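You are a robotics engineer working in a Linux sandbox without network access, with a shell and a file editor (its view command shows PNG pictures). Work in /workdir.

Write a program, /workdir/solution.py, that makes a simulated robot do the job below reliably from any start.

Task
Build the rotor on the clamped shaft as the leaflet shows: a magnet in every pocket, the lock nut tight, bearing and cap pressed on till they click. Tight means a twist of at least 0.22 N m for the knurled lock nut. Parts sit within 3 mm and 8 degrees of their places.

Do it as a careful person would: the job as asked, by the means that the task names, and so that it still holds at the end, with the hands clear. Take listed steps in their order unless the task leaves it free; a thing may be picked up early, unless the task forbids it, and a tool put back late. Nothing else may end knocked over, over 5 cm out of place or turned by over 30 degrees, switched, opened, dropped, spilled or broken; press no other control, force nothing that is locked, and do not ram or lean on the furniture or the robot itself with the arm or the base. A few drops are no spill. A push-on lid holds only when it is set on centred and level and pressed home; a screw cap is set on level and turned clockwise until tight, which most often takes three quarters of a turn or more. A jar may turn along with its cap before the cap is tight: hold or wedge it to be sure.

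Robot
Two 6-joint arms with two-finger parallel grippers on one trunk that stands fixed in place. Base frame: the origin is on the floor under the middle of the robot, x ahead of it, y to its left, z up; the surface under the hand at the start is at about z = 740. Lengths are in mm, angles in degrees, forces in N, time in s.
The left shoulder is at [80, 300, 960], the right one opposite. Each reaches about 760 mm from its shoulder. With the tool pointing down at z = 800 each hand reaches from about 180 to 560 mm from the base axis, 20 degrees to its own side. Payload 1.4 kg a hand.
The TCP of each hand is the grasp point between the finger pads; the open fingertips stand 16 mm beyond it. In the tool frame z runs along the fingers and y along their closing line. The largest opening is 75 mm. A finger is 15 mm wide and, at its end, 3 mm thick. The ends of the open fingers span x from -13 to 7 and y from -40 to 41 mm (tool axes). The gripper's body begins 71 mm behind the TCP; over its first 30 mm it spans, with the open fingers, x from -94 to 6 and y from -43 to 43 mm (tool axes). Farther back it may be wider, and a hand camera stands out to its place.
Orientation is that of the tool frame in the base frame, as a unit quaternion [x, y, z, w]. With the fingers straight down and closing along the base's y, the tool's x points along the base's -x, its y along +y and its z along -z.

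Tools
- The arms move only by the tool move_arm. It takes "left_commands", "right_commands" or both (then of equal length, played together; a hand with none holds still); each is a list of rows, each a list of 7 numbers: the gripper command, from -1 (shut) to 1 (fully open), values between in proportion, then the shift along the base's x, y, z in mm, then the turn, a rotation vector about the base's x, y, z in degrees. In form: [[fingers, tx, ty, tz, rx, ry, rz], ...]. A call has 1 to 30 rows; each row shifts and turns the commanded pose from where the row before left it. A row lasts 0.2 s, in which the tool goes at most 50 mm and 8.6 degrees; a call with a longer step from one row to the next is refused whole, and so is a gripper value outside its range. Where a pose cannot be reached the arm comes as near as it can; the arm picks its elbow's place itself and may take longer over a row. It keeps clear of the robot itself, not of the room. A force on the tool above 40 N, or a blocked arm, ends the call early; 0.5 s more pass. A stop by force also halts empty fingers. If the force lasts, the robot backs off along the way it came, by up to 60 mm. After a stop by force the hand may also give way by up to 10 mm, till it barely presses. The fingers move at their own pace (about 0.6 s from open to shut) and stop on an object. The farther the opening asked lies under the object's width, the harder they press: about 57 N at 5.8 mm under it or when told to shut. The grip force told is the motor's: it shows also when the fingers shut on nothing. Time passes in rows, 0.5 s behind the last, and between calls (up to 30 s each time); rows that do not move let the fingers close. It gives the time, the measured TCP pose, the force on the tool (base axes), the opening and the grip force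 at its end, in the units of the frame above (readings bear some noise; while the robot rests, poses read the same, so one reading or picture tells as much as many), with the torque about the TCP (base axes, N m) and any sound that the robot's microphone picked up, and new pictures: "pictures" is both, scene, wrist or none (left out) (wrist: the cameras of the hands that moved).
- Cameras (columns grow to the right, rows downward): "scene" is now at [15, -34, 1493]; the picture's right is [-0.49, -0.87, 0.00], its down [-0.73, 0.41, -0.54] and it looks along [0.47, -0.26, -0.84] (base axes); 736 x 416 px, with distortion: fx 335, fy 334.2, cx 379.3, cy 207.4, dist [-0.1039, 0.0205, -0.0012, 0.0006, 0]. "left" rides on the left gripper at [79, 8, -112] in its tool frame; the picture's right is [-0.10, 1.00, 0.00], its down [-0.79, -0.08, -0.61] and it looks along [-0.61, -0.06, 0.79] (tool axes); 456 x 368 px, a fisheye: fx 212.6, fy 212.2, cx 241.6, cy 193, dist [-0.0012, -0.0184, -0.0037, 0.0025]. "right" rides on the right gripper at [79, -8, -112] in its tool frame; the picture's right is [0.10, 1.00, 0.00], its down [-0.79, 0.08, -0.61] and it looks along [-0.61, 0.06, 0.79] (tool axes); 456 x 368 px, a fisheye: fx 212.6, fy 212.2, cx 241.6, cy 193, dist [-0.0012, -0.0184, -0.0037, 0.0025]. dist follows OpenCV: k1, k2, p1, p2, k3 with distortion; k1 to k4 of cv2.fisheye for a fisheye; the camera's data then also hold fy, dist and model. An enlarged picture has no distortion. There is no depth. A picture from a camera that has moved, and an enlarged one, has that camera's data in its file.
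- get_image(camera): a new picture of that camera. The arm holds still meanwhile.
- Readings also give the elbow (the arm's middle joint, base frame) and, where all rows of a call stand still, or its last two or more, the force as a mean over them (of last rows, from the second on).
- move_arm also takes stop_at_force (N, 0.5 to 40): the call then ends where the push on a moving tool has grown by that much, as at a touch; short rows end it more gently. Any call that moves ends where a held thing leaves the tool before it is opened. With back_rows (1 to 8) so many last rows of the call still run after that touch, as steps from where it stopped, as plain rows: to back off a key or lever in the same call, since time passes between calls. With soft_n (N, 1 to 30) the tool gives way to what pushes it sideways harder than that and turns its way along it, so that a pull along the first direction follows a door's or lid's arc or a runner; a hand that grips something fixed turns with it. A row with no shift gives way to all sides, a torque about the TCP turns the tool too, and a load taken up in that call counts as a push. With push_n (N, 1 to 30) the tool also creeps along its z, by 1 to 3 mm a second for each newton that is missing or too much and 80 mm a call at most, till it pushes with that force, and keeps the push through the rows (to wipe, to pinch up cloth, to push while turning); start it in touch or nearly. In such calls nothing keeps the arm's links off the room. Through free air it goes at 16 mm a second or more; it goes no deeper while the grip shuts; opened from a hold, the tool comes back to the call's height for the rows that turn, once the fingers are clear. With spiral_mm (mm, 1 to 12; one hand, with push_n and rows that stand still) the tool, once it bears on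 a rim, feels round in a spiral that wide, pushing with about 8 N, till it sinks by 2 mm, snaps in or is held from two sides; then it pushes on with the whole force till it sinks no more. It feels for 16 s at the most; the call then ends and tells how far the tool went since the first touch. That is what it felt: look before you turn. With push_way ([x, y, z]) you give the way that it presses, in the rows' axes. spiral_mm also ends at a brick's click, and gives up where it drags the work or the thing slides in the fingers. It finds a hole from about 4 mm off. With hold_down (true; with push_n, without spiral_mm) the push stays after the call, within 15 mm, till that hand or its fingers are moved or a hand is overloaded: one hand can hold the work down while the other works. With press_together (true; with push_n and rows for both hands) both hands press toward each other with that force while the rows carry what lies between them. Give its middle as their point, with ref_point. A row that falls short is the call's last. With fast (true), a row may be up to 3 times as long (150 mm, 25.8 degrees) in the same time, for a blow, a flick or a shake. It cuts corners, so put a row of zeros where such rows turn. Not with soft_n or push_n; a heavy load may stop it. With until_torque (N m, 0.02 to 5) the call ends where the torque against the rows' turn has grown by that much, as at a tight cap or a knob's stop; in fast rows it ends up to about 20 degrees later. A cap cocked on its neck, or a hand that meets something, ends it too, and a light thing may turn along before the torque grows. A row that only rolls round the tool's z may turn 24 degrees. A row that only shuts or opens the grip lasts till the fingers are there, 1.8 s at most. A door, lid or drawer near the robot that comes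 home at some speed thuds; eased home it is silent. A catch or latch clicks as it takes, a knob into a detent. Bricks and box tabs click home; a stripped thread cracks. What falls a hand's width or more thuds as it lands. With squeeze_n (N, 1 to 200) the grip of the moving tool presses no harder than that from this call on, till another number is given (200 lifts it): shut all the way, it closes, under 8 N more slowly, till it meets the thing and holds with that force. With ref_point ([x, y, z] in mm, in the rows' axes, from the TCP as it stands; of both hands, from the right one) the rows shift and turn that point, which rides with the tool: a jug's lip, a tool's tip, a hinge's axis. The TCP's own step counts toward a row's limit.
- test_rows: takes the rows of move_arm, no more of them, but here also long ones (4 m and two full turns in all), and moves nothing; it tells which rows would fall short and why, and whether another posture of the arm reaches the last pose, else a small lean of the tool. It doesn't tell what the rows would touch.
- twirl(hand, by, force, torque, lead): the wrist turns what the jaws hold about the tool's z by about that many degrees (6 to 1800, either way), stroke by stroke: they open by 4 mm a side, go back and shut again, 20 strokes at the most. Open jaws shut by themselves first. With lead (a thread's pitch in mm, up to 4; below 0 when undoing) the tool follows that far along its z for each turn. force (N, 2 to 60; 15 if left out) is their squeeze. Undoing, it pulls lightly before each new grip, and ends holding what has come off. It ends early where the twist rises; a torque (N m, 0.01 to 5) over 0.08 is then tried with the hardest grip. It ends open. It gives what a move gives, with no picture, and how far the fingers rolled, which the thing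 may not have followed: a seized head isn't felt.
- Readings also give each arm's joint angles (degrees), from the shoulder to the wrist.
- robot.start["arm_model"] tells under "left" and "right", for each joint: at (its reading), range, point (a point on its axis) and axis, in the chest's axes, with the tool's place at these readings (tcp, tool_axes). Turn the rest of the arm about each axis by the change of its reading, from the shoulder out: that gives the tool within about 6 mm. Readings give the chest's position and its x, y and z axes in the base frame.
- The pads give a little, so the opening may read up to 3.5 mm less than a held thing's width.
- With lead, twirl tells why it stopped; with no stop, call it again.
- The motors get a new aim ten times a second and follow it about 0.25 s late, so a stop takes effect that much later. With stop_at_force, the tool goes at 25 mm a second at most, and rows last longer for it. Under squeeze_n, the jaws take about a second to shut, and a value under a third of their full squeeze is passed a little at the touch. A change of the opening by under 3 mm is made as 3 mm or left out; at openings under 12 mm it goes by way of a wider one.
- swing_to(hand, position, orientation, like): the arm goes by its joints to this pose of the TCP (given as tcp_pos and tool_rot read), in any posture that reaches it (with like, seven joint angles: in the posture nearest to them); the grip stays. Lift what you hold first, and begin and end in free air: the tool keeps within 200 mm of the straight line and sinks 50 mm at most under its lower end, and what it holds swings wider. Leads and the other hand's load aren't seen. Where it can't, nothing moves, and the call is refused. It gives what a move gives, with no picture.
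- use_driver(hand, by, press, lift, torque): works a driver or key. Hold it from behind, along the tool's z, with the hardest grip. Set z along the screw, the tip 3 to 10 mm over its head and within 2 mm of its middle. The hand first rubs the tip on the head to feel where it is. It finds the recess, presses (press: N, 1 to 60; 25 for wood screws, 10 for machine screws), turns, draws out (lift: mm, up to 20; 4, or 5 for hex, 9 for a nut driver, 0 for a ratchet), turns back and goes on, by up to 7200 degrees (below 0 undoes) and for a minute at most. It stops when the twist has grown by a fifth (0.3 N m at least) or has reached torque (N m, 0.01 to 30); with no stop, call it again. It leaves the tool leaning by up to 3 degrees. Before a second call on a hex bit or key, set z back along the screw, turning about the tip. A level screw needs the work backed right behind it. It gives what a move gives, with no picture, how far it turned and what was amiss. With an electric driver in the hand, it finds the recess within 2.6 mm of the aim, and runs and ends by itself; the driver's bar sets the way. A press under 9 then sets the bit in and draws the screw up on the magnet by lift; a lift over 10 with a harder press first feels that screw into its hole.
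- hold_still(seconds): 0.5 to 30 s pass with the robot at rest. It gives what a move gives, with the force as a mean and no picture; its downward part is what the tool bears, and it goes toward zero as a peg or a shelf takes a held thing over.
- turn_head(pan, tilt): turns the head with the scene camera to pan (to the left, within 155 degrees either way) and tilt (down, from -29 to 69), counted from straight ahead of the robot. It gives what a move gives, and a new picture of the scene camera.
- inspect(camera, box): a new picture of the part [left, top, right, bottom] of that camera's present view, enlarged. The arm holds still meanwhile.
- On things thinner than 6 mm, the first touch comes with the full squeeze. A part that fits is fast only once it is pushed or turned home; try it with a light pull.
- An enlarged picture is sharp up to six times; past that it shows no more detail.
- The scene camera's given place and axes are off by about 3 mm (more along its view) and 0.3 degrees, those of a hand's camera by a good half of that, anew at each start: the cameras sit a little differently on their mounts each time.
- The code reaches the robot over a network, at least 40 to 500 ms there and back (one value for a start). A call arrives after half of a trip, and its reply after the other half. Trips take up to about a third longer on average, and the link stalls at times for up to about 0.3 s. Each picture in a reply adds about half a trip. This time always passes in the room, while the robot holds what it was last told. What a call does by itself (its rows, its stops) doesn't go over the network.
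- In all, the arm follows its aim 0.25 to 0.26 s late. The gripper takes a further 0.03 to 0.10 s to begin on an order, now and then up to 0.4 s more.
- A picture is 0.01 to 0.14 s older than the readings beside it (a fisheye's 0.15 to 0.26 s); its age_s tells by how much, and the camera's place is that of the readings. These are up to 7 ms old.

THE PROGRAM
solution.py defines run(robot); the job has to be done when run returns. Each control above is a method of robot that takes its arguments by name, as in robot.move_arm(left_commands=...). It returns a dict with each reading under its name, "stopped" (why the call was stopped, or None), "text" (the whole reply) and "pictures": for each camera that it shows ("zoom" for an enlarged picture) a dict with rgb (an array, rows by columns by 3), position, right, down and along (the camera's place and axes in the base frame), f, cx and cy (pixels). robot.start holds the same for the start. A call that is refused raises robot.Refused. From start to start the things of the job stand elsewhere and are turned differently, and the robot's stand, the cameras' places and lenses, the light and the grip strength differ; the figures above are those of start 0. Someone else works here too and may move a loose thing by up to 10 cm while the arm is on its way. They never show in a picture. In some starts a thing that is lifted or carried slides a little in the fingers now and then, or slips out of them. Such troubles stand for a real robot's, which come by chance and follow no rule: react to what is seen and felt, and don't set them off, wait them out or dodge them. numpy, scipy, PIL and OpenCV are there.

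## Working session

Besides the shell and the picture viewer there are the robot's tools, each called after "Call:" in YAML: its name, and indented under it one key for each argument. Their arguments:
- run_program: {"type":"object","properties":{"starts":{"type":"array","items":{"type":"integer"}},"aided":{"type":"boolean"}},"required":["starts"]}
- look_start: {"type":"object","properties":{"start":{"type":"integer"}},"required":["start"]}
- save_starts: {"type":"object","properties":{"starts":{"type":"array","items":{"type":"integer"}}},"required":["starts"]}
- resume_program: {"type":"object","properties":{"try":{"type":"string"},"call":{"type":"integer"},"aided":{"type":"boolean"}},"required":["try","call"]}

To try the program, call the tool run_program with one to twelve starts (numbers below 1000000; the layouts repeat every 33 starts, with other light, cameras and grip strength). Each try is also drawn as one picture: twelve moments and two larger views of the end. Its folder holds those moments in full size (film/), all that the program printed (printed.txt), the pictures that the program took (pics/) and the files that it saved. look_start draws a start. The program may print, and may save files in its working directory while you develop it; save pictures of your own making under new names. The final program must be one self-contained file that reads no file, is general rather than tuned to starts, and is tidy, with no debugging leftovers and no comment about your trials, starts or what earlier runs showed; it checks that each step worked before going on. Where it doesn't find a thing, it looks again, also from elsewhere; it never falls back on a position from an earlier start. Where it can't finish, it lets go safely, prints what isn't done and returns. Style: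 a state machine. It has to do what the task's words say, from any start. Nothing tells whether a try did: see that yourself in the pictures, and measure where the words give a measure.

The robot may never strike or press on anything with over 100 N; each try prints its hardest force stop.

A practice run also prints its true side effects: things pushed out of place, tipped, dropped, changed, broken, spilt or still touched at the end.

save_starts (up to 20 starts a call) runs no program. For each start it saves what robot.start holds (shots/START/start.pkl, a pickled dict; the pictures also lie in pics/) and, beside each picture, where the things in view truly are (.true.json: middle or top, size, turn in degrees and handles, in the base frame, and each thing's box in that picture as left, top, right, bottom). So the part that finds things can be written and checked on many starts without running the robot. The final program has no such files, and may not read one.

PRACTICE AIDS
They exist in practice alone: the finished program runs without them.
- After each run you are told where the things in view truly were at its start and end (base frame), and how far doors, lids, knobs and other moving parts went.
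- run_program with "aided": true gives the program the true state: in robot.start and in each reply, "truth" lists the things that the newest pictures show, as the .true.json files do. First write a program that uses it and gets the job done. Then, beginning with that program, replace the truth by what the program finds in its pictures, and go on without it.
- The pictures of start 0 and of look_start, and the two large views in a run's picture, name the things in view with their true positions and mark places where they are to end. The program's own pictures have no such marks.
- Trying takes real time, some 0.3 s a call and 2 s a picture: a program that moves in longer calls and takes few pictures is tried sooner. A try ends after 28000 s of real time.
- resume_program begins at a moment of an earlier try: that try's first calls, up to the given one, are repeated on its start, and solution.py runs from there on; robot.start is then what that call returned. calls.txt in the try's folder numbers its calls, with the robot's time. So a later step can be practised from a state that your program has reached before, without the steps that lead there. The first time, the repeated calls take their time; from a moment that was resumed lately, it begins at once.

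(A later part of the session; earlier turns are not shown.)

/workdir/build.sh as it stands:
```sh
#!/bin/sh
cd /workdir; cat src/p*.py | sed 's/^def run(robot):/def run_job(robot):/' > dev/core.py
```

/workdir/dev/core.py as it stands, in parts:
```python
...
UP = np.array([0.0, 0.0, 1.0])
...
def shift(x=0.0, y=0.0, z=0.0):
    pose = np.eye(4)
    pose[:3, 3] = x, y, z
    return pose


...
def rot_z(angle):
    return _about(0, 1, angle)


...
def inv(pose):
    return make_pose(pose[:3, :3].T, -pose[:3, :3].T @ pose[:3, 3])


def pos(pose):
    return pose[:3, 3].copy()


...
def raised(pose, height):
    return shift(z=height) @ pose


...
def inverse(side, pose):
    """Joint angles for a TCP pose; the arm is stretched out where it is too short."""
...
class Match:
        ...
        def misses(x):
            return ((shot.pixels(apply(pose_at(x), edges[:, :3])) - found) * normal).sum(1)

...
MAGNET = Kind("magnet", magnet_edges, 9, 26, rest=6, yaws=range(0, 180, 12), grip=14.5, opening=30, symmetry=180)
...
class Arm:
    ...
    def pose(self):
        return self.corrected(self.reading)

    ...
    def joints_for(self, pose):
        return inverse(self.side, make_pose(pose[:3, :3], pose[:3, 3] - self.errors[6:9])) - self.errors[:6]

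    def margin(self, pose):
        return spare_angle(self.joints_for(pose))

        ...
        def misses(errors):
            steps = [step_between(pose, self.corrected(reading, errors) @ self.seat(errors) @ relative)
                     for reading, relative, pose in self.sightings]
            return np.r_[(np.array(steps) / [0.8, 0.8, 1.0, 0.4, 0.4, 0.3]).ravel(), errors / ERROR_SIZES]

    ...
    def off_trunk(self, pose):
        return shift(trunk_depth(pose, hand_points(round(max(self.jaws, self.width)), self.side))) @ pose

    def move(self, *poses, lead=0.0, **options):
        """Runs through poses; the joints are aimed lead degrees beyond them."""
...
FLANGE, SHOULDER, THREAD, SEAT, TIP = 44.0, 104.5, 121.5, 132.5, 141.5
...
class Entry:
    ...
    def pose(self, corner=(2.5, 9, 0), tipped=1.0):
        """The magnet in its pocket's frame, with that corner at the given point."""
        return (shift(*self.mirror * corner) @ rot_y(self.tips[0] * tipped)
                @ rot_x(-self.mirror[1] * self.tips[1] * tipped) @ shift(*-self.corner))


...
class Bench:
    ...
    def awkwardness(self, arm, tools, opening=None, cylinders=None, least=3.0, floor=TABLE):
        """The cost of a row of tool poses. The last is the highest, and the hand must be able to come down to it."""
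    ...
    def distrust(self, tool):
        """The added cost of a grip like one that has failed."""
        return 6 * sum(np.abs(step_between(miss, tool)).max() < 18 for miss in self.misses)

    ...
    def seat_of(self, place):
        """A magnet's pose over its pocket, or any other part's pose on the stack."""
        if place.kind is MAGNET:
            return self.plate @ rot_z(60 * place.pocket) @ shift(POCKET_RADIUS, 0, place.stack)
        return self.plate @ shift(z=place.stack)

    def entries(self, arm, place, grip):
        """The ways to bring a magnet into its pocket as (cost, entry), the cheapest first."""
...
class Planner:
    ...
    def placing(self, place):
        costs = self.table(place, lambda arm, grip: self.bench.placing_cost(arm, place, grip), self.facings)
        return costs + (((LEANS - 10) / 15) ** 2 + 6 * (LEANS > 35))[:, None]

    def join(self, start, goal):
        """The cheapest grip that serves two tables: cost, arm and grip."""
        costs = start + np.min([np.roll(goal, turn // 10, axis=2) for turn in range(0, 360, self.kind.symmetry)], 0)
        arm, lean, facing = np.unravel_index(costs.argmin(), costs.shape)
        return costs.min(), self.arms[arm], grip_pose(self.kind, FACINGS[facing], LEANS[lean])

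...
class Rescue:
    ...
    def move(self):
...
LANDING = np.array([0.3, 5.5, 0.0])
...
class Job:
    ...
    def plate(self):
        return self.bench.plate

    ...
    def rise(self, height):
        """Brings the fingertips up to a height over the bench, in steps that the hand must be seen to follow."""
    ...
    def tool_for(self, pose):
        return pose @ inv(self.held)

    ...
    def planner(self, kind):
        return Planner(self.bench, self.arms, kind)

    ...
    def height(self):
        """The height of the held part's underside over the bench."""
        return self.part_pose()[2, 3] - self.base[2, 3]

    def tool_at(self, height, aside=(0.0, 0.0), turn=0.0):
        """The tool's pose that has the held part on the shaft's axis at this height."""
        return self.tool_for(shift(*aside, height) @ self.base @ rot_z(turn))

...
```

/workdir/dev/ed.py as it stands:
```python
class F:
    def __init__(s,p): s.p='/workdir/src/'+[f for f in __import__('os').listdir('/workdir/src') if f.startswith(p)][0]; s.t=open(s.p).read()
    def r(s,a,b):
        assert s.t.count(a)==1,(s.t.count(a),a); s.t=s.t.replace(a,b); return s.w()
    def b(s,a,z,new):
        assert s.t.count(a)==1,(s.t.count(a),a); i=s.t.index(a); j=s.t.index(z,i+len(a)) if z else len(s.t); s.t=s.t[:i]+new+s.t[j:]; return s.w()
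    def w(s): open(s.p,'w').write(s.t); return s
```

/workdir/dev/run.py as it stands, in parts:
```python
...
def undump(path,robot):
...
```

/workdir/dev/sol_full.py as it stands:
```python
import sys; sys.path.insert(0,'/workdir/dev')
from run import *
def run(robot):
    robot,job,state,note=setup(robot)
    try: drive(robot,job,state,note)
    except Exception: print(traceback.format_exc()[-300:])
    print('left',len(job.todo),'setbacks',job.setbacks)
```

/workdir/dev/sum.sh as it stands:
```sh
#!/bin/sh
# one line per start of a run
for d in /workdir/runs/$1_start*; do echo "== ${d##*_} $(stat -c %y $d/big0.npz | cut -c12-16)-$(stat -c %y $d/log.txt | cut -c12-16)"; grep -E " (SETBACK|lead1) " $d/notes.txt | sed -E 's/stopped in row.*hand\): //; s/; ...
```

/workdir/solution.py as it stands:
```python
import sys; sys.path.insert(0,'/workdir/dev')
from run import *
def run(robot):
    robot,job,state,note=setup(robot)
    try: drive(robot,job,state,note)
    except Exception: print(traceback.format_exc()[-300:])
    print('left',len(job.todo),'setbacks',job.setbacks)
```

Call:
run_program:
  starts: [33,34,35,38,39,52]

```text
start 33: the program ran to its end; ended at 1734 s after 923 calls; force stops 0; side effects: none; picture: runs/064_start33/film.png
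truly, at the start (base frame, mm): balance disc middle [652.0, -313.0, 759.0], turned -107.0 degrees; rotor core middle [558.0, 27.0, 753.0], turned -82.0 degrees; magnet block middle [341.0, 199.0, 759.0], turned -82.0 degrees; magnet block middle [348.0, 153.0, 759.0], turned -82.0 degrees; magnet block middle [354.0, 108.0, 759.0], turned -82.0 degrees; magnet block middle [361.0, 62.0, 759.0], turned -82.0 degrees; magnet block middle [395.0, 207.0, 759.0], turned -82.0 degrees; magnet block middle [402.0, 161.0, 759.0], turned -82.0 degrees; balance disc middle [625.0, -404.0, 759.0], turned -107.0 degrees; rotor core middle [614.0, -528.0, 758.0], turned -132.0 degrees; magnet block middle [409.0, 116.0, 759.0], turned -82.0 degrees; magnet block middle [415.0, 70.0, 759.0], turned -82.0 degrees; magnet block middle [450.0, 215.0, 759.0], turned -82.0 degrees; magnet block middle [456.0, 169.0, 759.0], turned -82.0 degrees; magnet block middle [463.0, 124.0, 759.0], turned -82.0 degrees; magnet block middle [470.0, 78.0, 759.0], turned -82.0 degrees
truly, at the end (base frame, mm): balance disc middle [505.0, -80.0, 787.0], turned -132.0 degrees; rotor core middle [505.0, -80.0, 802.0], turned -84.0 degrees; magnet block middle [517.0, -98.0, 827.0], turned -147.0 degrees; magnet block middle [514.0, -60.0, 802.0], turned -24.0 degrees; magnet block middle [482.0, -82.0, 827.0], turned -87.0 degrees; magnet block middle [273.0, -29.0, 753.0], turned -41.0 degrees; magnet block middle [492.0, -62.0, 802.0], turned -145.0 degrees; magnet block middle [518.0, -98.0, 802.0], turned -142.0 degrees; balance disc middle [625.0, -404.0, 759.0], turned -107.0 degrees; rotor core middle [505.0, -80.0, 828.0], turned -85.0 degrees; magnet block middle [527.0, -78.0, 802.0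], turned -85.0 degrees; magnet block middle [495.0, -100.0, 827.0], turned -27.0 degrees; magnet block middle [482.0, -83.0, 802.0], turned -84.0 degrees; magnet block middle [492.0, -61.0, 827.0], turned -145.0 degrees; magnet block middle [496.0, -101.0, 802.0], turned -24.0 degrees; magnet block middle [514.0, -60.0, 827.0], turned -26.0 degrees
left 5 setbacks 10

start 34: the program ran to its end; ended at 1793 s after 894 calls; force stops 0; side effects: none; picture: runs/064_start34/film.png
truly, at the start (base frame, mm): balance disc middle [495.0, -304.0, 759.0], turned -88.0 degrees; rotor core middle [244.0, -306.0, 753.0], turned -48.0 degrees; magnet block middle [397.0, 166.0, 759.0], turned -82.0 degrees; magnet block middle [403.0, 120.0, 759.0], turned -82.0 degrees; magnet block middle [409.0, 75.0, 759.0], turned -82.0 degrees; magnet block middle [415.0, 29.0, 759.0], turned -82.0 degrees; magnet block middle [451.0, 173.0, 759.0], turned -82.0 degrees; magnet block middle [457.0, 127.0, 759.0], turned -82.0 degrees; balance disc middle [498.0, -399.0, 759.0], turned -88.0 degrees; rotor core middle [365.0, -306.0, 757.0], turned -72.0 degrees; magnet block middle [463.0, 82.0, 759.0], turned -82.0 degrees; magnet block middle [469.0, 36.0, 759.0], turned -82.0 degrees; magnet block middle [506.0, 180.0, 759.0], turned -82.0 degrees; magnet block middle [512.0, 135.0, 759.0], turned -82.0 degrees; magnet block middle [518.0, 89.0, 759.0], turned -82.0 degrees; magnet block middle [524.0, 44.0, 759.0], turned -82.0 degrees
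truly, at the end (base frame, mm): balance disc middle [405.0, -130.0, 843.0], turned -127.0 degrees; rotor core middle [405.0, -130.0, 802.0], turned -90.0 degrees; magnet block middle [394.0, -149.0, 802.0], turned -31.0 degrees; magnet block middle [427.0, -131.0, 802.0], turned -90.0 degrees; magnet block middle [416.0, -111.0, 802.0], turned -31.0 degrees; magnet block middle [416.0, -150.0, 802.0], turned -150.0 degrees; magnet block middle [383.0, -132.0, 827.0], turned -86.0 degrees; magnet block middle [395.0, -150.0, 828.0], turned -26.0 degrees; balance disc middle [405.0, -130.0, 786.0], turned -137.0 degrees; rotor core middle [405.0, -130.0, 828.0], turned -86.0 degrees; magnet block middle [415.0, -110.0, 827.0], turned -28.0 degrees; magnet block middle [417.0, -149.0, 827.0], turned -147.0 degrees; magnet block middle [393.0, -111.0, 827.0], turned -146.0 degrees; magnet block middle [383.0, -130.0, 802.0], turned -92.0 degrees; magnet block middle [427.0, -129.0, 828.0], turned -87.0 degrees; knurled lock nut middle [405.0, -130.0, 852.0], turned 28.0 degrees
left 0 setbacks 0

start 35: the program ran to its end; ended at 2077 s after 989 calls; force stops 0; side effects: none; picture: runs/064_start35/film.png
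truly, at the start (base frame, mm): balance disc middle [521.0, -217.0, 759.0], turned -90.0 degrees; rotor core middle [263.0, -183.0, 753.0], turned -12.0 degrees; magnet block middle [489.0, 313.0, 759.0], turned -118.0 degrees; magnet block middle [468.0, 272.0, 759.0], turned -118.0 degrees; magnet block middle [447.0, 231.0, 759.0], turned -118.0 degrees; magnet block middle [425.0, 190.0, 759.0], turned -118.0 degrees; magnet block middle [538.0, 287.0, 759.0], turned -118.0 degrees; magnet block middle [517.0, 246.0, 759.0], turned -118.0 degrees; balance disc middle [521.0, -312.0, 759.0], turned -90.0 degrees; rotor core middle [627.0, -414.0, 753.0], turned 53.0 degrees; magnet block middle [495.0, 206.0, 759.0], turned -118.0 degrees; magnet block middle [474.0, 165.0, 759.0], turned -118.0 degrees; magnet block middle [587.0, 262.0, 759.0], turned -118.0 degrees; magnet block middle [565.0, 221.0, 759.0], turned -118.0 degrees; magnet block middle [544.0, 180.0, 759.0], turned -118.0 degrees; magnet block middle [523.0, 139.0, 759.0], turned -118.0 degrees
truly, at the end (base frame, mm): balance disc middle [455.0, -30.0, 843.0], turned -70.0 degrees; rotor core middle [455.0, -30.0, 828.0], turned -88.0 degrees; magnet block middle [477.0, -29.0, 827.0], turned -87.0 degrees; magnet block middle [444.0, -11.0, 802.0], turned -149.0 degrees; magnet block middle [443.0, -11.0, 827.0], turned -148.0 degrees; magnet block middle [467.0, -49.0, 827.0], turned -148.0 degrees; magnet block middle [466.0, -11.0, 802.0], turned 151.0 degrees; magnet block middle [467.0, -49.0, 802.0], turned 31.0 degrees; balance disc middle [455.0, -30.0, 786.0], turned -9.0 degrees; rotor core middle [455.0, -30.0, 802.0], turned -89.0 degrees; magnet block middle [465.0, -10.0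, 827.0], turned 152.0 degrees; magnet block middle [433.0, -30.0, 802.0], turned -89.0 degrees; magnet block middle [445.0, -50.0, 827.0], turned 152.0 degrees; magnet block middle [432.0, -31.0, 827.0], turned -88.0 degrees; knurled lock nut middle [455.0, -30.0, 852.0], turned 30.0 degrees; red-sealed bearing middle [455.0, -30.0, 866.0], turned -72.0 degrees
left 0 setbacks 0

start 38: the program ran to its end; ended at 1781 s after 906 calls; force stops 0; side effects: none; picture: runs/064_start38/film.png
truly, at the start (base frame, mm): balance disc middle [521.0, -267.0, 759.0], turned -90.0 degrees; rotor core middle [313.0, -110.0, 753.0], turned -64.0 degrees; magnet block middle [381.0, 150.0, 759.0], turned -81.0 degrees; magnet block middle [388.0, 105.0, 759.0], turned -81.0 degrees; magnet block middle [395.0, 60.0, 759.0], turned -81.0 degrees; magnet block middle [403.0, 14.0, 759.0], turned -81.0 degrees; magnet block middle [435.0, 159.0, 759.0], turned -81.0 degrees; magnet block middle [443.0, 114.0, 759.0], turned -81.0 degrees; balance disc middle [521.0, -362.0, 759.0], turned -90.0 degrees; rotor core middle [390.0, -429.0, 756.0], turned -120.0 degrees; magnet block middle [450.0, 68.0, 759.0], turned -81.0 degrees; magnet block middle [457.0, 23.0, 759.0], turned -81.0 degrees; magnet block middle [490.0, 168.0, 759.0], turned -81.0 degrees; magnet block middle [497.0, 122.0, 759.0], turned -81.0 degrees; magnet block middle [504.0, 77.0, 759.0], turned -81.0 degrees; magnet block middle [511.0, 32.0, 759.0], turned -81.0 degrees
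truly, at the end (base frame, mm): balance disc middle [455.0, -80.0, 786.0], turned -90.0 degrees; rotor core middle [455.0, -80.0, 828.0], turned -89.0 degrees; magnet block middle [467.0, -99.0, 827.0], turned -149.0 degrees; magnet block middle [467.0, -61.0, 802.0], turned -31.0 degrees; magnet block middle [466.0, -100.0, 802.0], turned -150.0 degrees; magnet block middle [444.0, -61.0, 802.0], turned 29.0 degrees; magnet block middle [444.0, -99.0, 827.0], turned -29.0 degrees; magnet block middle [466.0, -61.0, 827.0], turned -29.0 degrees; balance disc middle [455.0, -80.0, 843.0], turned -80.0 degrees; rotor core middle [455.0, -80.0, 802.0], turned -90.0 degrees; magnet block middle [477.0, -80.0, 827.0], turned -89.0 degrees; magnet block middle [477.0, -80.0, 802.0], turned -91.0 degrees; magnet block middle [433.0, -80.0, 802.0], turned -90.0 degrees; magnet block middle [443.0, -61.0, 827.0], turned -149.0 degrees; magnet block middle [433.0, -80.0, 827.0], turned -89.0 degrees; magnet block middle [444.0, -100.0, 802.0], turned -31.0 degrees
left 0 setbacks 0

start 39: the program ran to its end; ended at 2069 s after 921 calls; force stops 0; side effects: none; picture: runs/064_start39/film.png
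truly, at the start (base frame, mm): balance disc middle [533.0, -291.0, 759.0], turned -86.0 degrees; rotor core middle [593.0, 0.0, 753.0], turned 39.0 degrees; magnet block middle [359.0, 220.0, 759.0], turned -72.0 degrees; magnet block middle [373.0, 176.0, 759.0], turned -72.0 degrees; magnet block middle [387.0, 133.0, 759.0], turned -72.0 degrees; magnet block middle [402.0, 89.0, 759.0], turned -72.0 degrees; magnet block middle [411.0, 237.0, 759.0], turned -72.0 degrees; magnet block middle [425.0, 194.0, 759.0], turned -72.0 degrees; balance disc middle [541.0, -386.0, 759.0], turned -86.0 degrees; rotor core middle [340.0, -483.0, 753.0], turned 100.0 degrees; magnet block middle [439.0, 150.0, 759.0], turned -72.0 degrees; magnet block middle [454.0, 106.0, 759.0], turned -72.0 degrees; magnet block middle [463.0, 254.0, 759.0], turned -72.0 degrees; magnet block middle [477.0, 211.0, 759.0], turned -72.0 degrees; magnet block middle [492.0, 167.0, 759.0], turned -72.0 degrees; magnet block middle [506.0, 123.0, 759.0], turned -72.0 degrees
truly, at the end (base frame, mm): balance disc middle [455.0, -80.0, 786.0], turned -104.0 degrees; rotor core middle [455.0, -80.0, 828.0], turned -87.0 degrees; magnet block middle [432.0, -80.0, 802.0], turned -89.0 degrees; magnet block middle [467.0, -99.0, 827.0], turned -147.0 degrees; magnet block middle [477.0, -79.0, 802.0], turned -89.0 degrees; magnet block middle [466.0, -99.0, 802.0], turned -150.0 degrees; magnet block middle [465.0, -60.0, 827.0], turned -27.0 degrees; magnet block middle [466.0, -60.0, 802.0], turned -29.0 degrees; balance disc middle [454.0, -80.0, 843.0], turned -86.0 degrees; rotor core middle [455.0, -80.0, 802.0], turned -89.0 degrees; magnet block middle [444.0, -99.0, 802.0], turned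 -29.0 degrees; magnet block middle [478.0, -79.0, 827.0], turned -87.0 degrees; magnet block middle [445.0, -100.0, 827.0], turned -27.0 degrees; magnet block middle [443.0, -61.0, 802.0], turned -149.0 degrees; magnet block middle [432.0, -81.0, 827.0], turned -88.0 degrees; knurled lock nut middle [455.0, -80.0, 852.0], turned 72.0 degrees
left 0 setbacks 0

start 52: the program ran to its end; ended at 1918 s after 939 calls; force stops 0; side effects: none; picture: runs/064_start52/film.png
truly, at the start (base frame, mm): balance disc middle [510.0, -219.0, 759.0], turned -92.0 degrees; rotor core middle [324.0, -527.0, 753.0], turned 136.0 degrees; magnet block middle [424.0, 292.0, 759.0], turned -105.0 degrees; magnet block middle [412.0, 247.0, 759.0], turned -105.0 degrees; magnet block middle [400.0, 203.0, 759.0], turned -105.0 degrees; magnet block middle [389.0, 158.0, 759.0], turned -105.0 degrees; magnet block middle [477.0, 278.0, 759.0], turned -105.0 degrees; magnet block middle [465.0, 233.0, 759.0], turned -105.0 degrees; balance disc middle [506.0, -314.0, 759.0], turned -92.0 degrees; rotor core middle [646.0, -403.0, 753.0], turned -60.0 degrees; magnet block middle [454.0, 189.0, 759.0], turned -105.0 degrees; magnet block middle [442.0, 144.0, 759.0], turned -105.0 degrees; magnet block middle [530.0, 264.0, 759.0], turned -105.0 degrees; magnet block middle [519.0, 219.0, 759.0], turned -105.0 degrees; magnet block middle [507.0, 175.0, 759.0], turned -105.0 degrees; magnet block middle [495.0, 130.0, 759.0], turned -105.0 degrees
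truly, at the end (base frame, mm): balance disc middle [455.0, -30.0, 843.0], turned -91.0 degrees; rotor core middle [455.0, -30.0, 802.0], turned -91.0 degrees; magnet block middle [433.0, -30.0, 802.0], turned -91.0 degrees; magnet block middle [444.0, -49.0, 827.0], turned 149.0 degrees; magnet block middle [466.0, -50.0, 802.0], turned -150.0 degrees; magnet block middle [478.0, -29.0, 827.0], turned -90.0 degrees; magnet block middle [466.0, -11.0, 802.0], turned 150.0 degrees; magnet block middle [466.0, -49.0, 827.0], turned 29.0 degrees; balance disc middle [455.0, -30.0, 786.0], turned -68.0 degrees; rotor core middle [455.0, -30.0, 828.0], turned -91.0 degrees; magnet block middle [444.0, -49.0, 802.0], turned 149.0 degrees; magnet block middle [466.0, -11.0, 827.0], turned 149.0 degrees; magnet block middle [444.0, -10.0, 827.0], turned -151.0 degrees; magnet block middle [477.0, -30.0, 802.0], turned -91.0 degrees; magnet block middle [444.0, -11.0, 802.0], turned -151.0 degrees; magnet block middle [433.0, -30.0, 827.0], turned -91.0 degrees
left 0 setbacks 0
```

```bash
cd /workdir; dev/sum.sh 064 2>&1 | cut -c1-200 | head -70
```

```text
== start33 00:38-01:11
628 the magnet does not go into its pocket
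654 the magnet does not go into its pocket
680 the magnet does not go into its pocket
706 the magnet does not go into its pocket
754 the magnet does not go into its pocket
780 the magnet does not go into its pocket
806 the magnet does not go into its pocket
832 the magnet does not go into its pocket
880 the magnet does not go into its pocket
906 the magnet does not go into its pocket
== start34 00:38-01:08
== start35 00:37-01:14
964 the cap does not go onto the shaft
== start38 00:37-01:09
806 the bearing is not where it was
829 lead1 bearing 0.96 [212 -252 746 y30 t0,1]
== start39 00:37-01:13
== start52 00:37-01:12
846 the right arm was stopped: the held thing left the tool
867 lead1 bearing 0.75 [337 -228 740 y148 t-1,0]
```

```bash
cd /workdir; awk '$1>=585 && $1<=654' runs/064_start33/notes.txt | cut -c1-120 | grep -v "==" | head -64; grep " plan \| down \|carry " runs/064_start33/notes.txt | grep -v == | tail -14 | cut -c1-140
```

```text
589 core 0.90 [-0.7 -1.1 0.4 y4.9 t0.1,-0.2]
589 rim 0 1.00
590 plan magnet 6.40 right [-4.2 0.0 32.2 y180.0 t24.2,0.0] [365.0 61.0 746.0 y8.5 t-0.0,-0.0] 3 False
596 see magnet 0.97 [-0.1 -1.1 1.1 y-0.5 t0.0,-0.2]
601 see magnet 1.00 [-1.6 1.0 0.2 y0.2 t0.0,0.0]
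604 grip 16.60 [-0.3 0.4 0.5 y0.0 t0.0,0.0] [0.  0.1 0.8]
607 held 1.00 [-1.3 0.8 0.6 y0.4 t-0.5,-0.3]
607 carry 3.03 3 0
610 held 0.83 [-0.2 -0.0 0.1 y-0.3 t-0.2,0.0]
611 core 0.92 [-0.3 0.2 0.4 y4.5 t0.1,-0.1]
615 over [-6.61  7.91 -0.81] 3 right 18 24.39 -1
616 push [-6.76  8.31 -1.51]
617 push [-6.11  9.6  -1.87] [-2.93 -0.48  6.01]
620 held 0.57 [-0.5 -0.0 0.2 y0.1 t0.1,0.1]
621 core 0.86 [0.5 -0.7 0.3 y4.6 t0.2,-0.1]
625 over [-9.71  8.22 -1.12] 3 right 18 24.39 -1
626 push [-9.5   7.81 -1.34]
627 push [-8.12 10.31 -1.44] [ 0.14 -0.03  9.3 ]
628 SETBACK the magnet does not go into its pocket
633 held 0.97 [0.2 -0.0 -0.2 y0.1 t0.1,0.1]
633 carry 3.35 3 0
636 held 0.87 [-0.3 0.1 0.3 y0.1 t-0.1,-0.2]
637 core 0.92 [-0.4 0.2 0.1 y4.5 t0.2,-0.1]
641 over [-8.29  8.35 -1.03] 3 right 18 24.38 -1
642 push [-8.02  9.08 -0.61]
643 push [-7.68 10.4  -1.72] [-5.1  -0.11  6.02]
646 held 0.53 [-0.6 0.0 0.3 y-0.2 t0.3,0.2]
647 core 0.86 [0.1 -0.1 0.3 y4.5 t0.1,-0.1]
651 over [-9.99  9.56 -0.83] 3 right 18 24.38 -1
652 push [-10.17   8.65  -0.88]
653 push [-9.41 11.6  -1.89] [-2.79 -1.29  6.01]
654 SETBACK the magnet does not go into its pocket
633 carry 3.35 3 0
659 carry 2.61 3 0
685 carry 3.30 3 0
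716 down [274.1 -29.5 740.7 y50.3 t-0.2,-0.3] 740.66
720 plan magnet 3.04 right [-4.2 0.0 32.2 y180.0 t24.2,0.0] [274.0 -29.6 740.0 y50.3 t-0.0,-0.0] 3 False
733 carry 2.95 3 0
759 carry 4.55 3 0
785 carry 3.85 3 0
811 carry 3.99 3 0
842 down [273.5 -31.6 740.8 y50.1 t0.1,-0.2] 740.77
846 plan magnet 3.04 right [-4.2 0.0 32.2 y180.0 t24.2,0.0] [273.5 -31.6 740.0 y50.1 t0.0,-0.0] 3 False
859 carry 2.48 3 0
885 carry 3.05 3 0
915 down [274.6 -30.4 740.6 y49.3 t-0.3,-0.6] 740.51
```

```bash
cd /workdir; awk '$1>=608 && $1<=627' runs/064_start33/log.txt | cut -c1-190; cd dev; python - <<'E'
from run import *
from core import *
class R: Refused=Exception
job,state=undump('/workdir/runs/064_start33/st/607.pkl',R())
arm=job.arm; pl=job.move.place
print(state.__name__, arm.errors.round(1), job.move.seated_grip is not None)
for c,e in job.bench.entries(arm,pl,inv(job.held)):
    print(c,e.mirror)
    for turn in (0,4.5):
      pocket=job.plate@rot_z(turn)@inv(job.plate)@job.bench.seat_of(pl)
      T=job.tool_for(pocket@e.pose(LANDING)); print('  ',arm.joints_for(T).round(1),round(arm.margin(T),1),round(arm.margin(raised(T,28)),1))
E
```

```text
608 t1290 move_ r n12 g-1.00 [169.9, -144.9, -40.4, 0.3, 0.3, -8.4]  p[524.8, -85.6, 891.1] F[0.2, 1.0, 0.2] T[-0.04, 0.04, 0.0] w16.6 
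609 t1291 move_ r n2 g-1.00 [0.0, 0.0, -4.0, -0.0, 0.0, -0.0]  p[524.6, -85.6, 887.1] F[1.0, 0.0, 0.7] T[0.02, -0.01, 0.01] w16.6 
612 t1293 move_ r n2 g-1.00 [-1.7, 0.1, 13.5, 7.4, 11.1, 3.9]  p[521.4, -84.8, 899.1] F[2.0, 0.6, 0.9] T[-0.01, 0.03, -0.06] w16.6 
613 t1295 move_ r n4 g-1.00 [4.1, 1.6, -14.4, -0.4, 0.9, 0.0]  p[527.8, -83.5, 887.2] F[-3.7, -1.8, -0.1] T[0.02, 0.0, -0.04] w16.6 
614 t1296 move_ r n5 g-1.00 [-9.1, -3.1, -18.7, -1.2, 3.4, -0.2]  p[523.6, -84.7, 875.4] F[-0.1, -0.1, 1.6] T[-0.01, -0.04, -0.01] w16.6 
615 t1298 move_ r n2 g-1.00 [-1.4, -0.4, -3.8, -0.2, 0.4, -0.2]  p[523.4, -84.8, 875.2] F[0.3, -0.1, 4.0] T[-0.05, 0.01, -0.02] w16.6 
616 t1299 move_ r n2 g-1.00 [0.2, 0.2, -5.4, 0.0, 0.0, 0.0]  p[523.3, -85.2, 874.5] F[-4.8, -2.2, 3.2] T[-0.04, -0.06, -0.01] w16.6 
617 t1300 move_ r n3 g-1.00 [2.2, -6.2, -8.0, -1.3, 0.2, -0.1]  p[524.0, -86.3, 874.1] F[-2.9, -0.7, 6.0] T[-0.01, 0.02, 0.01] w16.6 
618 t1302 move_ r n7 g-1.00 [-1.7, 7.7, 22.0, -5.1, -12.8, 2.1]  p[518.3, -81.8, 873.0] F[-1.2, -1.2, -0.1] T[0.08, 0.02, 0.05] w16.6 
619 t1304 move_ r n3 g-1.00 [-0.4, -1.4, 2.7, -0.5, -0.1, -4.8]  p[517.4, -85.3, 872.9] F[-0.2, 0.4, 0.3] T[0.03, -0.02, 0.04] w16.6 
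622 t1306 move_ r n2 g-1.00 [1.1, 0.2, 24.6, 8.3, 8.8, 3.1]  p[518.8, -86.2, 898.7] F[-5.4, -1.1, -0.9] T[0.0, -0.05, -0.01] w16.6 
623 t1308 move_ r n4 g-1.00 [4.3, 1.7, -14.3, -0.4, 0.9, 0.0]  p[522.6, -84.7, 886.9] F[-0.7, 0.0, -0.1] T[0.01, 0.01, 0.02] w16.6 
624 t1310 move_ r n5 g-1.00 [-6.6, -1.8, -17.7, -0.6, 2.7, 0.4]  p[520.5, -85.8, 874.9] F[-5.5, -2.0, 1.2] T[0.01, -0.05, 0.03] w16.6 
625 t1311 move_ r n2 g-1.00 [-0.2, 1.0, -3.8, 0.2, 0.1, 0.3]  p[519.9, -84.2, 874.8] F[-3.7, -0.9, 2.3] T[0.02, -0.07, 0.02] w16.6 
626 t1312 move_ r n3 g-1.00 [3.6, 1.0, -5.4, 0.3, -0.7, -0.2]  p[520.0, -83.9, 874.6] F[-3.2, -1.5, 3.9] T[-0.1, 0.0, 0.02] w16.6 
627 t1313 move_ r n3 g-1.00 [2.2, -6.2, -7.9, -1.3, 0.2, -0.1]  p[521.6, -86.2, 874.5] F[0.1, 0.0, 9.3] T[-0.09, 0.08, -0.03] w16.6 
insert_magnet [ 0.6 -0.2  0.9 -2.5  2.4 -0.8 -2.4 -1.4  1.8 -0.   0.2 -2.   0.  -0.1 -0. ] True
3.026705210478993 [ 1 -1  1]
   [21.5 62.2 33.9 71.7 86.7 25.7] 7.9 -13.1
   [21.7 63.8 30.6 73.3 85.6 21.5] 4.6 -13.1
inf [1 1 1]
   [25.7 73.  12.9 87.2 99.1 24.4] -13.1 -13.1
   [26.  73.  12.9 86.5 98.5 20.2] -13.1 -13.1
```

```bash
cd /workdir; awk '$1>=945 && $1<=985' runs/064_start35/notes.txt | cut -c1-120 | grep -v "== " | head -48; awk '$1>=800 && $1<=830' runs/064_start38/notes.txt | cut -c1-150 | grep -v "== "; grep "stock bearing" runs/064_start38/notes.txt; cat dev/t_plan.py | head -40
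```

```text
948 touch 141.50 [-2.7 -1.1 143.7 y-0.2 t0.6,0.2] [0.4 0.7 0.7]
949 rub 0 6 [0.2 0.9 139.3 y3.2 t0.8,0.0] [3.4 3.  1.4]
950 rub 0 9 [0.8 0.5 139.7 y4.2 t0.9,0.5] [4.4 3.6 0.8]
951 rub 0 12 [1.2 1.7 140.6 y5.6 t1.7,0.8] [3.5 3.3 1.3]
952 rub 0 15 [3.7 2.0 141.4 y7.2 t1.9,1.0] [1.4 1.3 1.2]
953 rub 1 6 [-7.3 -5.3 142.0 y-2.4 t0.5,0.7] [5.1 2.7 1.8]
954 rub 2 6 [-3.9 2.2 141.5 y3.0 t0.9,0.7] [1.4 0.9 2.1]
955 rub 2 9 [-2.4 5.4 141.5 y4.4 t1.1,0.7] [2.4 1.7 2. ]
956 rub 3 6 [-1.8 -5.3 141.3 y-2.8 t0.3,0.5] [-3.7 -4.  -1.5]
957 rub 4 6 [-5.9 1.8 141.2 y3.3 t0.5,0.5] [1.2 2.3 1.6]
958 rub 5 6 [-1.4 -1.7 141.4 y-3.0 t0.6,0.6] [2.5 1.5 2.4]
959 rub 5 9 [1.1 -1.8 140.0 y-4.6 t0.8,0.2] [3.3 2.4 1. ]
960 rub 5 12 [1.8 -1.8 139.8 y-5.9 t0.9,0.0] [4.7 1.1 1.2]
961 rub 6 6 [-9.2 2.4 143.4 y2.9 t0.6,0.1] [0.2 0.  0.2]
962 rub 7 6 [-0.9 1.8 141.5 y-2.8 t0.8,0.8] [2.9 1.6 2.4]
963 rub 7 9 [1.2 1.6 141.7 y-4.1 t1.2,0.5] [4.9 2.6 1.2]
964 rub 7 12 [3.6 2.2 141.0 y-5.8 t1.0,0.7] [-1.2 -0.8  0.7]
964 SETBACK the cap does not go onto the shaft
968 held 0.80 [0.0 -0.1 0.1 y0.0 t-0.2,0.6]
968 carry 0.00 None 0
971 held 0.80 [-0.2 0.1 -0.3 y-0.0 t-0.6,-0.5]
972 plate 0.92 [-0.8 0.1 0.6 y-0.0 t-0.0,-0.0]
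973 seated bearing 0.75 [0.4 -0.1 0.0 y0.0 t0.0,-0.0]
977 touch 141.50 [-0.1 0.1 137.6 y-0.0 t0.1,0.0] [1.3 1.  0.2]
978 press 4 [-0.1 1.3 132.4 y-0.0 t-0.1,0.0] [-0.7 -0.4  3.4] None
979 press 8 [1.1 0.7 132.1 y0.1 t0.1,0.0] [-0.2 -0.3  5.6] None
980 press 12 [1.2 0.1 130.4 y0.1 t-0.1,-0.1] [ 0.4  0.7 10.6] snap
981 eased [1.0 -0.9 132.8 y-0.0 t0.2,0.2] [-0.6 -1.3  0. ]
801 plate 0.72 [0.4 -1.9 0.2 y0.1 t0.0,0.0]
802 seated nut 0.80 [0.8 0.9 0.2 y-0.0 t-0.4,-0.6]
803 plan bearing 0.22 right [-0.6 -1.6 18.9 y-110.0 t3.4,9.3] [264.2 -271.1 739.9 y-0.0 t1.4,3.8] None False
806 see bearing 0.07 [-12.4 38.6 2.1 y-0.1 t3.8,5.7]
806 SETBACK the bearing is not where it was
821 overview
822 still cap 1.00 [-0.6 0.4 0.9 y0.0 t-0.2,0.6]
822 leads [('bearing', [215.0, -250.0, 744.0]), ('bearing', [176.0, -508.0, 748.0]), ('bearing', [147.0, -510.0, 748.0]), ('bearing', [171.0, 498.0, 7
829 lead0 bearing 0.96 [212.7 -252.6 746.5 y30.1 t0.4,1.5]
829 lead1 bearing 0.96 [212.7 -252.6 746.5 y30.1 t0.4,1.5]
829 plan bearing 2.10 right [0.8 0.4 18.5 y-150.0 t-4.3,-2.5] [212.7 -252.5 746.5 y30.2 t0.0,0.0] None False
20 stock bearing 0.70 0.79 [264.2 -271.1 739.9 y-0.0 t1.4,3.8]
import sys,glob; sys.path.insert(0,'/workdir/dev')
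from run import *
import core
from multiprocessing import Pool
K={k.name:k for k in (CORE,DISC,NUT,BEARING,CAP)}
class R: start=pickle.load(open('/workdir/shots/14/start.pkl','rb'))
def lay(n):
    d,plate,things,tray=pickle.load(open('/workdir/dev/lay/%d.pkl'%n,'rb')); s=Shot(*pickle.load(open(d,'rb')))
    H=Head(None); H.overview=lambda:s; H.survey(); b=Bench(H,plate)
    b.things=[Thing(K[k],P) for k,P in things]+[Thing(MAGNET,tray@shift(*x)) for x in TRAY_SLOTS]
    b.set_tray(tray@shift(z=-6) if tray[2,3]>743 else tray); b.traypose=tray
    return b,[Arm(R,1),Arm(R,-1)]
def desc(m): return '%s%s%d:%.0f'%('>' if m.relay else '',m.arm.name[0].upper(),round(np.degrees(np.arccos(-m.grip[2,2]))),m.cost)
def one(n):
    t=time.time(); b,arms=lay(n); todo=leaflet_order(); out='%d'%n
    for k in (CORE,DISC,NUT,BEARING,CAP,MAGNET):
        out+=' |'+k.name[:2]
        if k is MAGNET: b.things=[x for x in b.things if x.kind not in(DISC,)]; b.stack=75
        for m in sorted(Planner(b,arms,k).moves(todo),key=lambda m:todo.index(m.place)): out+=' '+desc(m)
    return out+' (%.0fs)'%(time.time()-t)
if __name__=='__main__':
  for l in Pool(2).map(one,[int(x) for x in sys.argv[1:]] or [0,1,2,3,4,5,6,7,8,9,10,14]): print(l)
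```

```bash
cd /workdir/dev; cp core.py core_old.py; python - <<'E'
from ed import F
f=F('p6')
f.r('''            stations = shift(z=-entry.depth), entry.pose((2.5, 9, -4), 0.5), entry.pose((2.5, 9, -2)), shift(z=20)
            tools = [self.seat_of(place) @ station @ grip for station in stations]
''','''            stations = (shift(z=-entry.depth), entry.pose((2.5, 9, -4), 0.5), entry.pose((2.5, 9, -2)),
                        entry.pose(LANDING + 12 * UP), shift(z=20))
            tools = [self.seat_of(place) @ station @ grip for station in stations]
''')
f.r('''        if place.kind is MAGNET:
            return self.entries(arm, place, grip)[0][0]
        seat = self.seat_of(place)
''','''        seat = self.seat_of(place)
        if place.kind is MAGNET:
            return self.entries(arm, place, grip)[0][0] + self.distrust(seat @ grip)
''')
f.r('''        return self.awkwardness(arm, tools + [raised(tools[-1], TIP + 14 - place.stack)])
''','''        return self.awkwardness(arm, tools + [raised(tools[-1], TIP + 14 - place.stack)]) + self.distrust(tools[-1])
''')
f.r('''FLANGE, SHOULDER''','''LANDING = np.array([0.3, 5.5, 0.0])  # where a magnet's leading corner is set down in its pocket
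FLANGE, SHOULDER''')
f=F('p7')
f.b('''# Where a magnet's leading corner is set down''','''PUSHES = ''','''# Where a magnet's leading corner is aimed in its pocket, how far the magnet is still tipped, and the force on it.
''')
f.r('''                self.move.tries += 1
                self.rise(TIP + 30)
''','''                self.move.tries += 1
                if self.move.seated_grip is not None:
                    self.bench.misses.append(self.bench.seat_of(self.move.place) @ self.move.seated_grip)
                self.rise(TIP + 30)
''')
f.r('''        if not move.relay and move.tries < 4:''','''        if not move.relay and move.tries < (2 if kind is MAGNET else 3):''')
f.r('''        arm.move(raised(landing, 28), speed=80.0)
        arm.descend''','''        arm.move(raised(landing, next((h for h in (28, 22, 17) if arm.margin(raised(landing, h)) > 0), 13)), speed=80.0)
        arm.descend''')
f.r('''                if self.height() < step - 2.5:
                    return
''','''                if step - 2.5 <= self.height() < step - 1.6:
                    arm.move(self.tool_at(step - 8), speed=15.0)
                if self.height() < step - 2.5:
                    return
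''')
f=F('p5')
f.r('''        trail = self.joints_for(self.off_trunk(pose)) - inverse(self.side, self.reading)
        self.sag = np.clip(self.sag + gain * trail, -4, 4)
''','''        if self.margin(pose) > -3:
            trail = self.joints_for(self.off_trunk(pose)) - inverse(self.side, self.reading)
            self.sag = np.clip(self.sag + gain * trail, -4, 4)
''')
E
cd ..; ./build.sh; cd dev; cat > t_pk.py <<'E'
from run import *
from core import *
import glob,re
from multiprocessing import Pool
class R: Refused=Exception
def one(d):
    n=[l.split()[0] for l in open(d+'/notes.txt') if '== choose' in l]
    if not n: return d+' none'
    job,_=undump(d+'/st/%s.pkl'%n[0],R()); job.bench.misses=[]
    pl=job.planner(MAGNET); out=[]
    for p in job.todo:
        if p.kind is MAGNET: t=pl.placing(p); out.append('%.0f/%d'%(t.min(),np.isfinite(t).sum()))
    return '%s %s %s'%(d[-12:],pos(job.plate)[:2].round(),' '.join(out))
seen={}
for d in sorted(glob.glob('/workdir/runs/05[4-7]_start*')+glob.glob('/workdir/runs/06[04]_start*')):
    if os.path.exists(d+'/notes.txt') and '== choose' in open(d+'/notes.txt').read(): seen[int(d.split('start')[1])%33]=d
for l in Pool(2).map(one,[seen[k] for k in sorted(seen)]): print(l)
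E
python t_pk.py 2>&1 | tail -25
```

```text
/064_start33 [510. -84.] 3/26 3/19 5/9 3/6 3/14 3/17 2/36 2/26 2/12 3/12 3/20 2/16
/064_start34 [ 410. -134.] 3/31 3/21 1/18 1/19 1/26 1/29 2/49 2/40 0/43 0/40 0/40 0/49
/064_start35 [455. -32.] 3/29 3/22 0/22 2/18 2/16 1/33 1/43 1/38 1/37 1/29 1/22 1/54
s/055_start3 [ 464. -132.] 3/26 3/19 1/17 1/16 1/17 1/30 2/46 2/33 0/39 0/29 0/28 0/46
s/055_start4 [455. -35.] 3/27 3/22 1/20 2/16 2/28 1/32 2/46 2/46 0/41 1/32 1/26 0/61
/064_start38 [450. -83.] 3/30 3/22 1/20 2/17 2/18 1/38 1/45 1/33 1/36 1/26 1/26 1/48
/064_start39 [455. -82.] 3/32 3/22 0/20 1/18 1/19 0/39 1/46 1/36 0/42 0/30 0/29 0/54
s/054_start7 [458.  70.] 3/32 0/39 1/19 1/17 0/21 3/22 1/43 0/51 1/27 1/27 0/39 1/35
s/054_start8 [504. -36.] 3/28 3/20 5/5 5/9 5/9 3/20 2/38 2/29 2/13 3/17 3/15 2/24
/060_start10 [447. 332.] 3/14 1/15 1/13 1/12 1/21 3/17 2/28 0/36 0/27 0/25 0/40 2/38
/057_start11 [ 401. -123.] 3/18 3/10 1/11 1/8 1/18 1/20 2/28 2/23 1/29 1/20 1/22 1/35
/057_start12 [453. -81.] 3/27 3/20 1/20 1/16 1/17 1/35 2/44 2/38 0/43 0/29 0/29 0/50
/057_start13 [458. -80.] 3/27 3/20 1/19 2/15 2/16 1/34 2/43 2/38 0/42 1/28 1/29 0/50
/055_start14 [455. -27.] 3/26 3/20 1/21 2/16 2/15 1/32 2/42 2/39 1/40 1/29 1/22 1/57
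/060_start15 [503. 121.] 3/23 1/28 2/13 3/5 1/12 3/18 2/37 2/34 1/20 2/10 2/27 2/26
/060_start16 [501. 118.] 3/23 1/29 2/14 2/8 1/15 3/18 2/40 2/38 1/21 2/12 1/31 2/28
/060_start17 [461.  23.] 3/27 1/29 2/13 2/16 1/20 3/21 2/44 2/52 2/21 2/29 2/35 2/37
/064_start52 [459. -28.] 3/27 3/20 2/19 2/15 2/12 2/29 2/41 2/36 2/28 2/27 2/21 2/48Traceback (most recent call last):
  File "<stdin>", line 19, in <module>
  File "/workdir/dev/ed.py", line 4, in r
    assert s.t.count(a)==1,(s.t.count(a),a); s.t=s.t.replace(a,b); return s.w()
           ^^^^^^^^^^^^^^^
AssertionError: (2, 'FLANGE, SHOULDER')
```

```bash
cd /workdir/dev; python - <<'E'
from ed import F
f=F('p6')
f.r('''RESCUE_PLAY = 9
''','''RESCUE_PLAY = 9
LANDING = np.array([0.3, 5.5, 0.0])  # where a magnet's leading corner is set down in its pocket
''')
f=F('p7')
f.b('''# Where a magnet's leading corner is set down''','''PUSHES = ''','''# Where a magnet's leading corner is aimed in its pocket, how far the magnet is still tipped, and the force on it.
''')
f.r('''                self.move.tries += 1
                self.rise(TIP + 30)
''','''                self.move.tries += 1
                if self.move.seated_grip is not None:
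                    self.bench.misses.append(self.bench.seat_of(self.move.place) @ self.move.seated_grip)
                self.rise(TIP + 30)
''')
f.r('''        if not move.relay and move.tries < 4:''','''        if not move.relay and move.tries < (2 if kind is MAGNET else 3):''')
f.r('''        arm.move(raised(landing, 28), speed=80.0)
        arm.descend''','''        height = next((height for height in (28, 22, 17) if arm.margin(raised(landing, height)) > 0), 13)
        arm.move(raised(landing, height), speed=80.0)
        arm.descend''')
f.r('''                if self.height() < step - 2.5:
                    return
''','''                if step - 2.5 <= self.height() < step - 1.6:
                    arm.move(self.tool_at(step - 8), speed=15.0)
                if self.height() < step - 2.5:
                    return
''')
f=F('p5')
f.r('''        trail = self.joints_for(self.off_trunk(pose)) - inverse(self.side, self.reading)
        self.sag = np.clip(self.sag + gain * trail, -4, 4)
''','''        if self.margin(pose) > -3:
            trail = self.joints_for(self.off_trunk(pose)) - inverse(self.side, self.reading)
            self.sag = np.clip(self.sag + gain * trail, -4, 4)
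''')
E
cd ..; ./build.sh; grep -n "LANDING =" dev/core.py; sed -n '/^def spare_angle/,/^$/p;/^def inverse/,/^$/p' src/p1_geometry.py; cat dev/sol_drop.py; cat dev/scatter.py
```

```text
1078:LANDING = np.array([0.3, 5.5, 0.0])  # where a magnet's leading corner is set down in its pocket
def spare_angle(joints, straighter=0.0):
    """How many degrees the joints keep from their limits, and the elbow from being nearly straight."""
    return float(np.minimum(joints - JOINT_LOW + [0, 0, straighter, 0, 0, 0], JOINT_HIGH - joints).min())

def inverse(side, pose):
    """Joint angles for a TCP pose; the arm is stretched out where it is too short."""
    x, y, z = (pose[:3, 3] - pose[:3, :3] @ FLANGE_TO_TCP[:3, 3] - shoulder(side)).tolist()
    pan = math.atan2(y, x)
    ahead = math.cos(pan) * pose[0, 2] + math.sin(pan) * pose[1, 2]
    aside = (math.cos(pan) * pose[1, :3] - math.sin(pan) * pose[0, :3]).tolist()
    pitch = math.atan2(ahead, pose[2, 2]) % math.tau
    swing, roll = math.asin(min(max(aside[2], -1.0), 1.0)), math.atan2(aside[0], aside[1])
    out, up = math.hypot(x, y) - 20.0 - WRIST * math.sin(pitch), z - WRIST * math.cos(pitch)
    bend = math.acos(min(max((out ** 2 + up ** 2 - UPPER_ARM ** 2 - FOREARM ** 2) / (2 * UPPER_ARM * FOREARM), -1), 1))
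    lift = math.atan2(out, up) - math.atan2(FOREARM * math.sin(bend), UPPER_ARM + FOREARM * math.cos(bend))
    elbow = bend - math.radians(FOREARM_BEND)
    return np.degrees([-side * pan, lift, elbow, pitch - lift - elbow, math.pi / 2 + side * swing, -side * roll])

import sys; sys.path.insert(0,'/workdir/dev')
from scatter import *
def run(robot):
    robot,job,state,note=setup(robot)
    drive(robot,job,state,note,lambda j,s:s==j.choose); rng=np.random.default_rng(int(abs(job.plate[1,3])*100)+1); b=job.bench
    def where(job,arm,t):
        for _ in range(200):
            if t.kind is MAGNET:
                if rng.random()<0.8: return raised(arm.pose(),-rng.uniform(0,80)) if arm.margin(raised(arm.pose(),-80))>3 else None
                T=job.tool_for(job.plate@shift(*rng.normal(0,22,2),150)@rot_z(rng.uniform(0,360)))
            else: T=job.tool_for(shift(*pos(t.pose)[:2],TABLE+rng.uniform(45,70))@rot_z(rng.uniform(0,360))@rot_y(rng.uniform(50,90) if t.kind in (CAP,NUT,BEARING) else rng.uniform(15,30)))
            if np.isfinite(b.awkwardness(arm,[T],t.kind.opening,b.cylinders(b.stack),6)): return T
    for group in ([MAGNET]*2,[MAGNET]*2,[MAGNET,DISC],[MAGNET,CAP]):
        ts=[]
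        for k in group:
            c=[t for t in b.things if t.kind is k and not t.examined and t not in ts]
            if c: ts.append(c[rng.integers(len(c))])
        note('#### scatter'); scatter(job,note,ts,rng,where); job.setbacks=5; job.lost_at=pos(job.plate)+100
        try: drive(robot,job,job.recover,note,lambda j,s:s==j.approach and not j.move.thing.fallen or s==j.give_up)
        except Exception: print(traceback.format_exc()[-400:]); break
        job.clear_view(); print('lack',[k.name for k in job.lacking()],'fallen',sum(t.fallen for t in b.things),job.setbacks-5,end='; ')
from run import *
def scatter(job,note,things,rng,where=None):
    """harness only: picks things and lets them fall"""
    b=job.bench
    for t in things:
        try:
            P=job.planner(t.kind); c=P.resting(t.pose,b.stack,t); a,l,f=np.unravel_index(c.argmin(),c.shape)
            if not np.isfinite(c.min()): continue
            job.move=Move(0,job.arms[a],grip_pose(t.kind,FACINGS[f],LEANS[l]),t,None,False)
            job.approach(); job.pick(); arm=job.arm
            if where:
                T=where(job,arm,t)
                if T is not None: job.come_over(arm,T)
            arm.jaws=min(arm.width+8,75); arm.move(nudge(arm.pose(),np.r_[rng.normal(0,8,2),15,0,0,0]),speed=60.,rest=2); job.withdraw(); job.held=None
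        except Exception as e:
            note('ERR',traceback.format_exc()[-100:].replace('\n',' '))
            job.arm.relax(); job.arm.set_jaws(min(75,job.arm.width+8)); job.withdraw(); job.held=None
def truth_all(job,robot):
    T={}
    for x in (230,380,530,680):
        for y in (-650,-500,-350,-200,-50,100,250,400):
            job.head.close_up([x,y,745],90)
            for t in robot.log[-1][2].get('truth',[]): T[t['name'],tuple(np.round(t['centre']))]=t
    return list(T.values())
```

```bash
cd /workdir; for f in $(grep -l "left the tool" runs/0[3-6]*/log.txt); do d=$(dirname $f); grep "left the tool" $f | while read l; do n=$(echo "$l" | cut -d' ' -f1); p=$(echo "$l" | grep -o ' p\[[^]]*\]'); s=$(awk -v n=$n '$1<n && $2=="=="{s=$3} $1<n && $2=="plan"{k=$3} END{print s,k}' $d/notes.txt); echo "${d#runs/} $n $s $p $(echo "$l" | cut -d' ' -f5,7-12 | cut -c1-32)"; done; done | cut -c1-120
```

```text
034_start14 443 pick bearing  p[393.1, -121.2, 794.9] n12 [-4.0, -1.1, 146.7, 0.0, -0.
041_start2 137 pick core  p[279.9, 45.4, 875.6] n9 [-4.9, -6.4, 137.3, -1.1, 0.6
048_start14 220 pick magnet  p[327.5, 243.5, 929.2] n6 [-2.3, -0.1, 129.4, 0.1, 0.1,
048_start2 217 pick magnet  p[489.3, 200.9, 893.2] n6 [-2.4, 1.0, 127.6, -0.1, 0.1,
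050_start4 613 pick magnet  p[645.7, 230.6, 912.6] n6 [-3.5, 1.0, 131.4, -0.6, -4.2
050_start8 240 insert_magnet magnet  p[491.2, -57.2, 860.8] n7 [-2.6, -7.2, -15.4, 9.2, -17.
051_start1 180    p[380.0, -563.9, 938.6] n8 [-2.4, 0.8, 144.2, -0.1, -0.3
057_start10 461 pick magnet  p[255.7, 496.8, 928.7] n6 [-0.5, -1.8, 126.8, -0.3, 0.5
064_start52 846 pick bearing  p[330.4, -240.9, 873.3] n11 [-1.3, -0.4, 141.7, 0.1, -0.
```

```bash
cd /workdir; cp dev/sol_full.py solution.py; (while true; do free -m | awk 'NR==2{print $3}' >> /tmp/mem.txt; sleep 60; done >/dev/null 2>&1 &) ; rm -rf runs/0[0-3]*/sh runs/04*/pics; df -h /workdir | tail -1
```

```text
/dev/vda        252G  6.4G   75G   8% /
```

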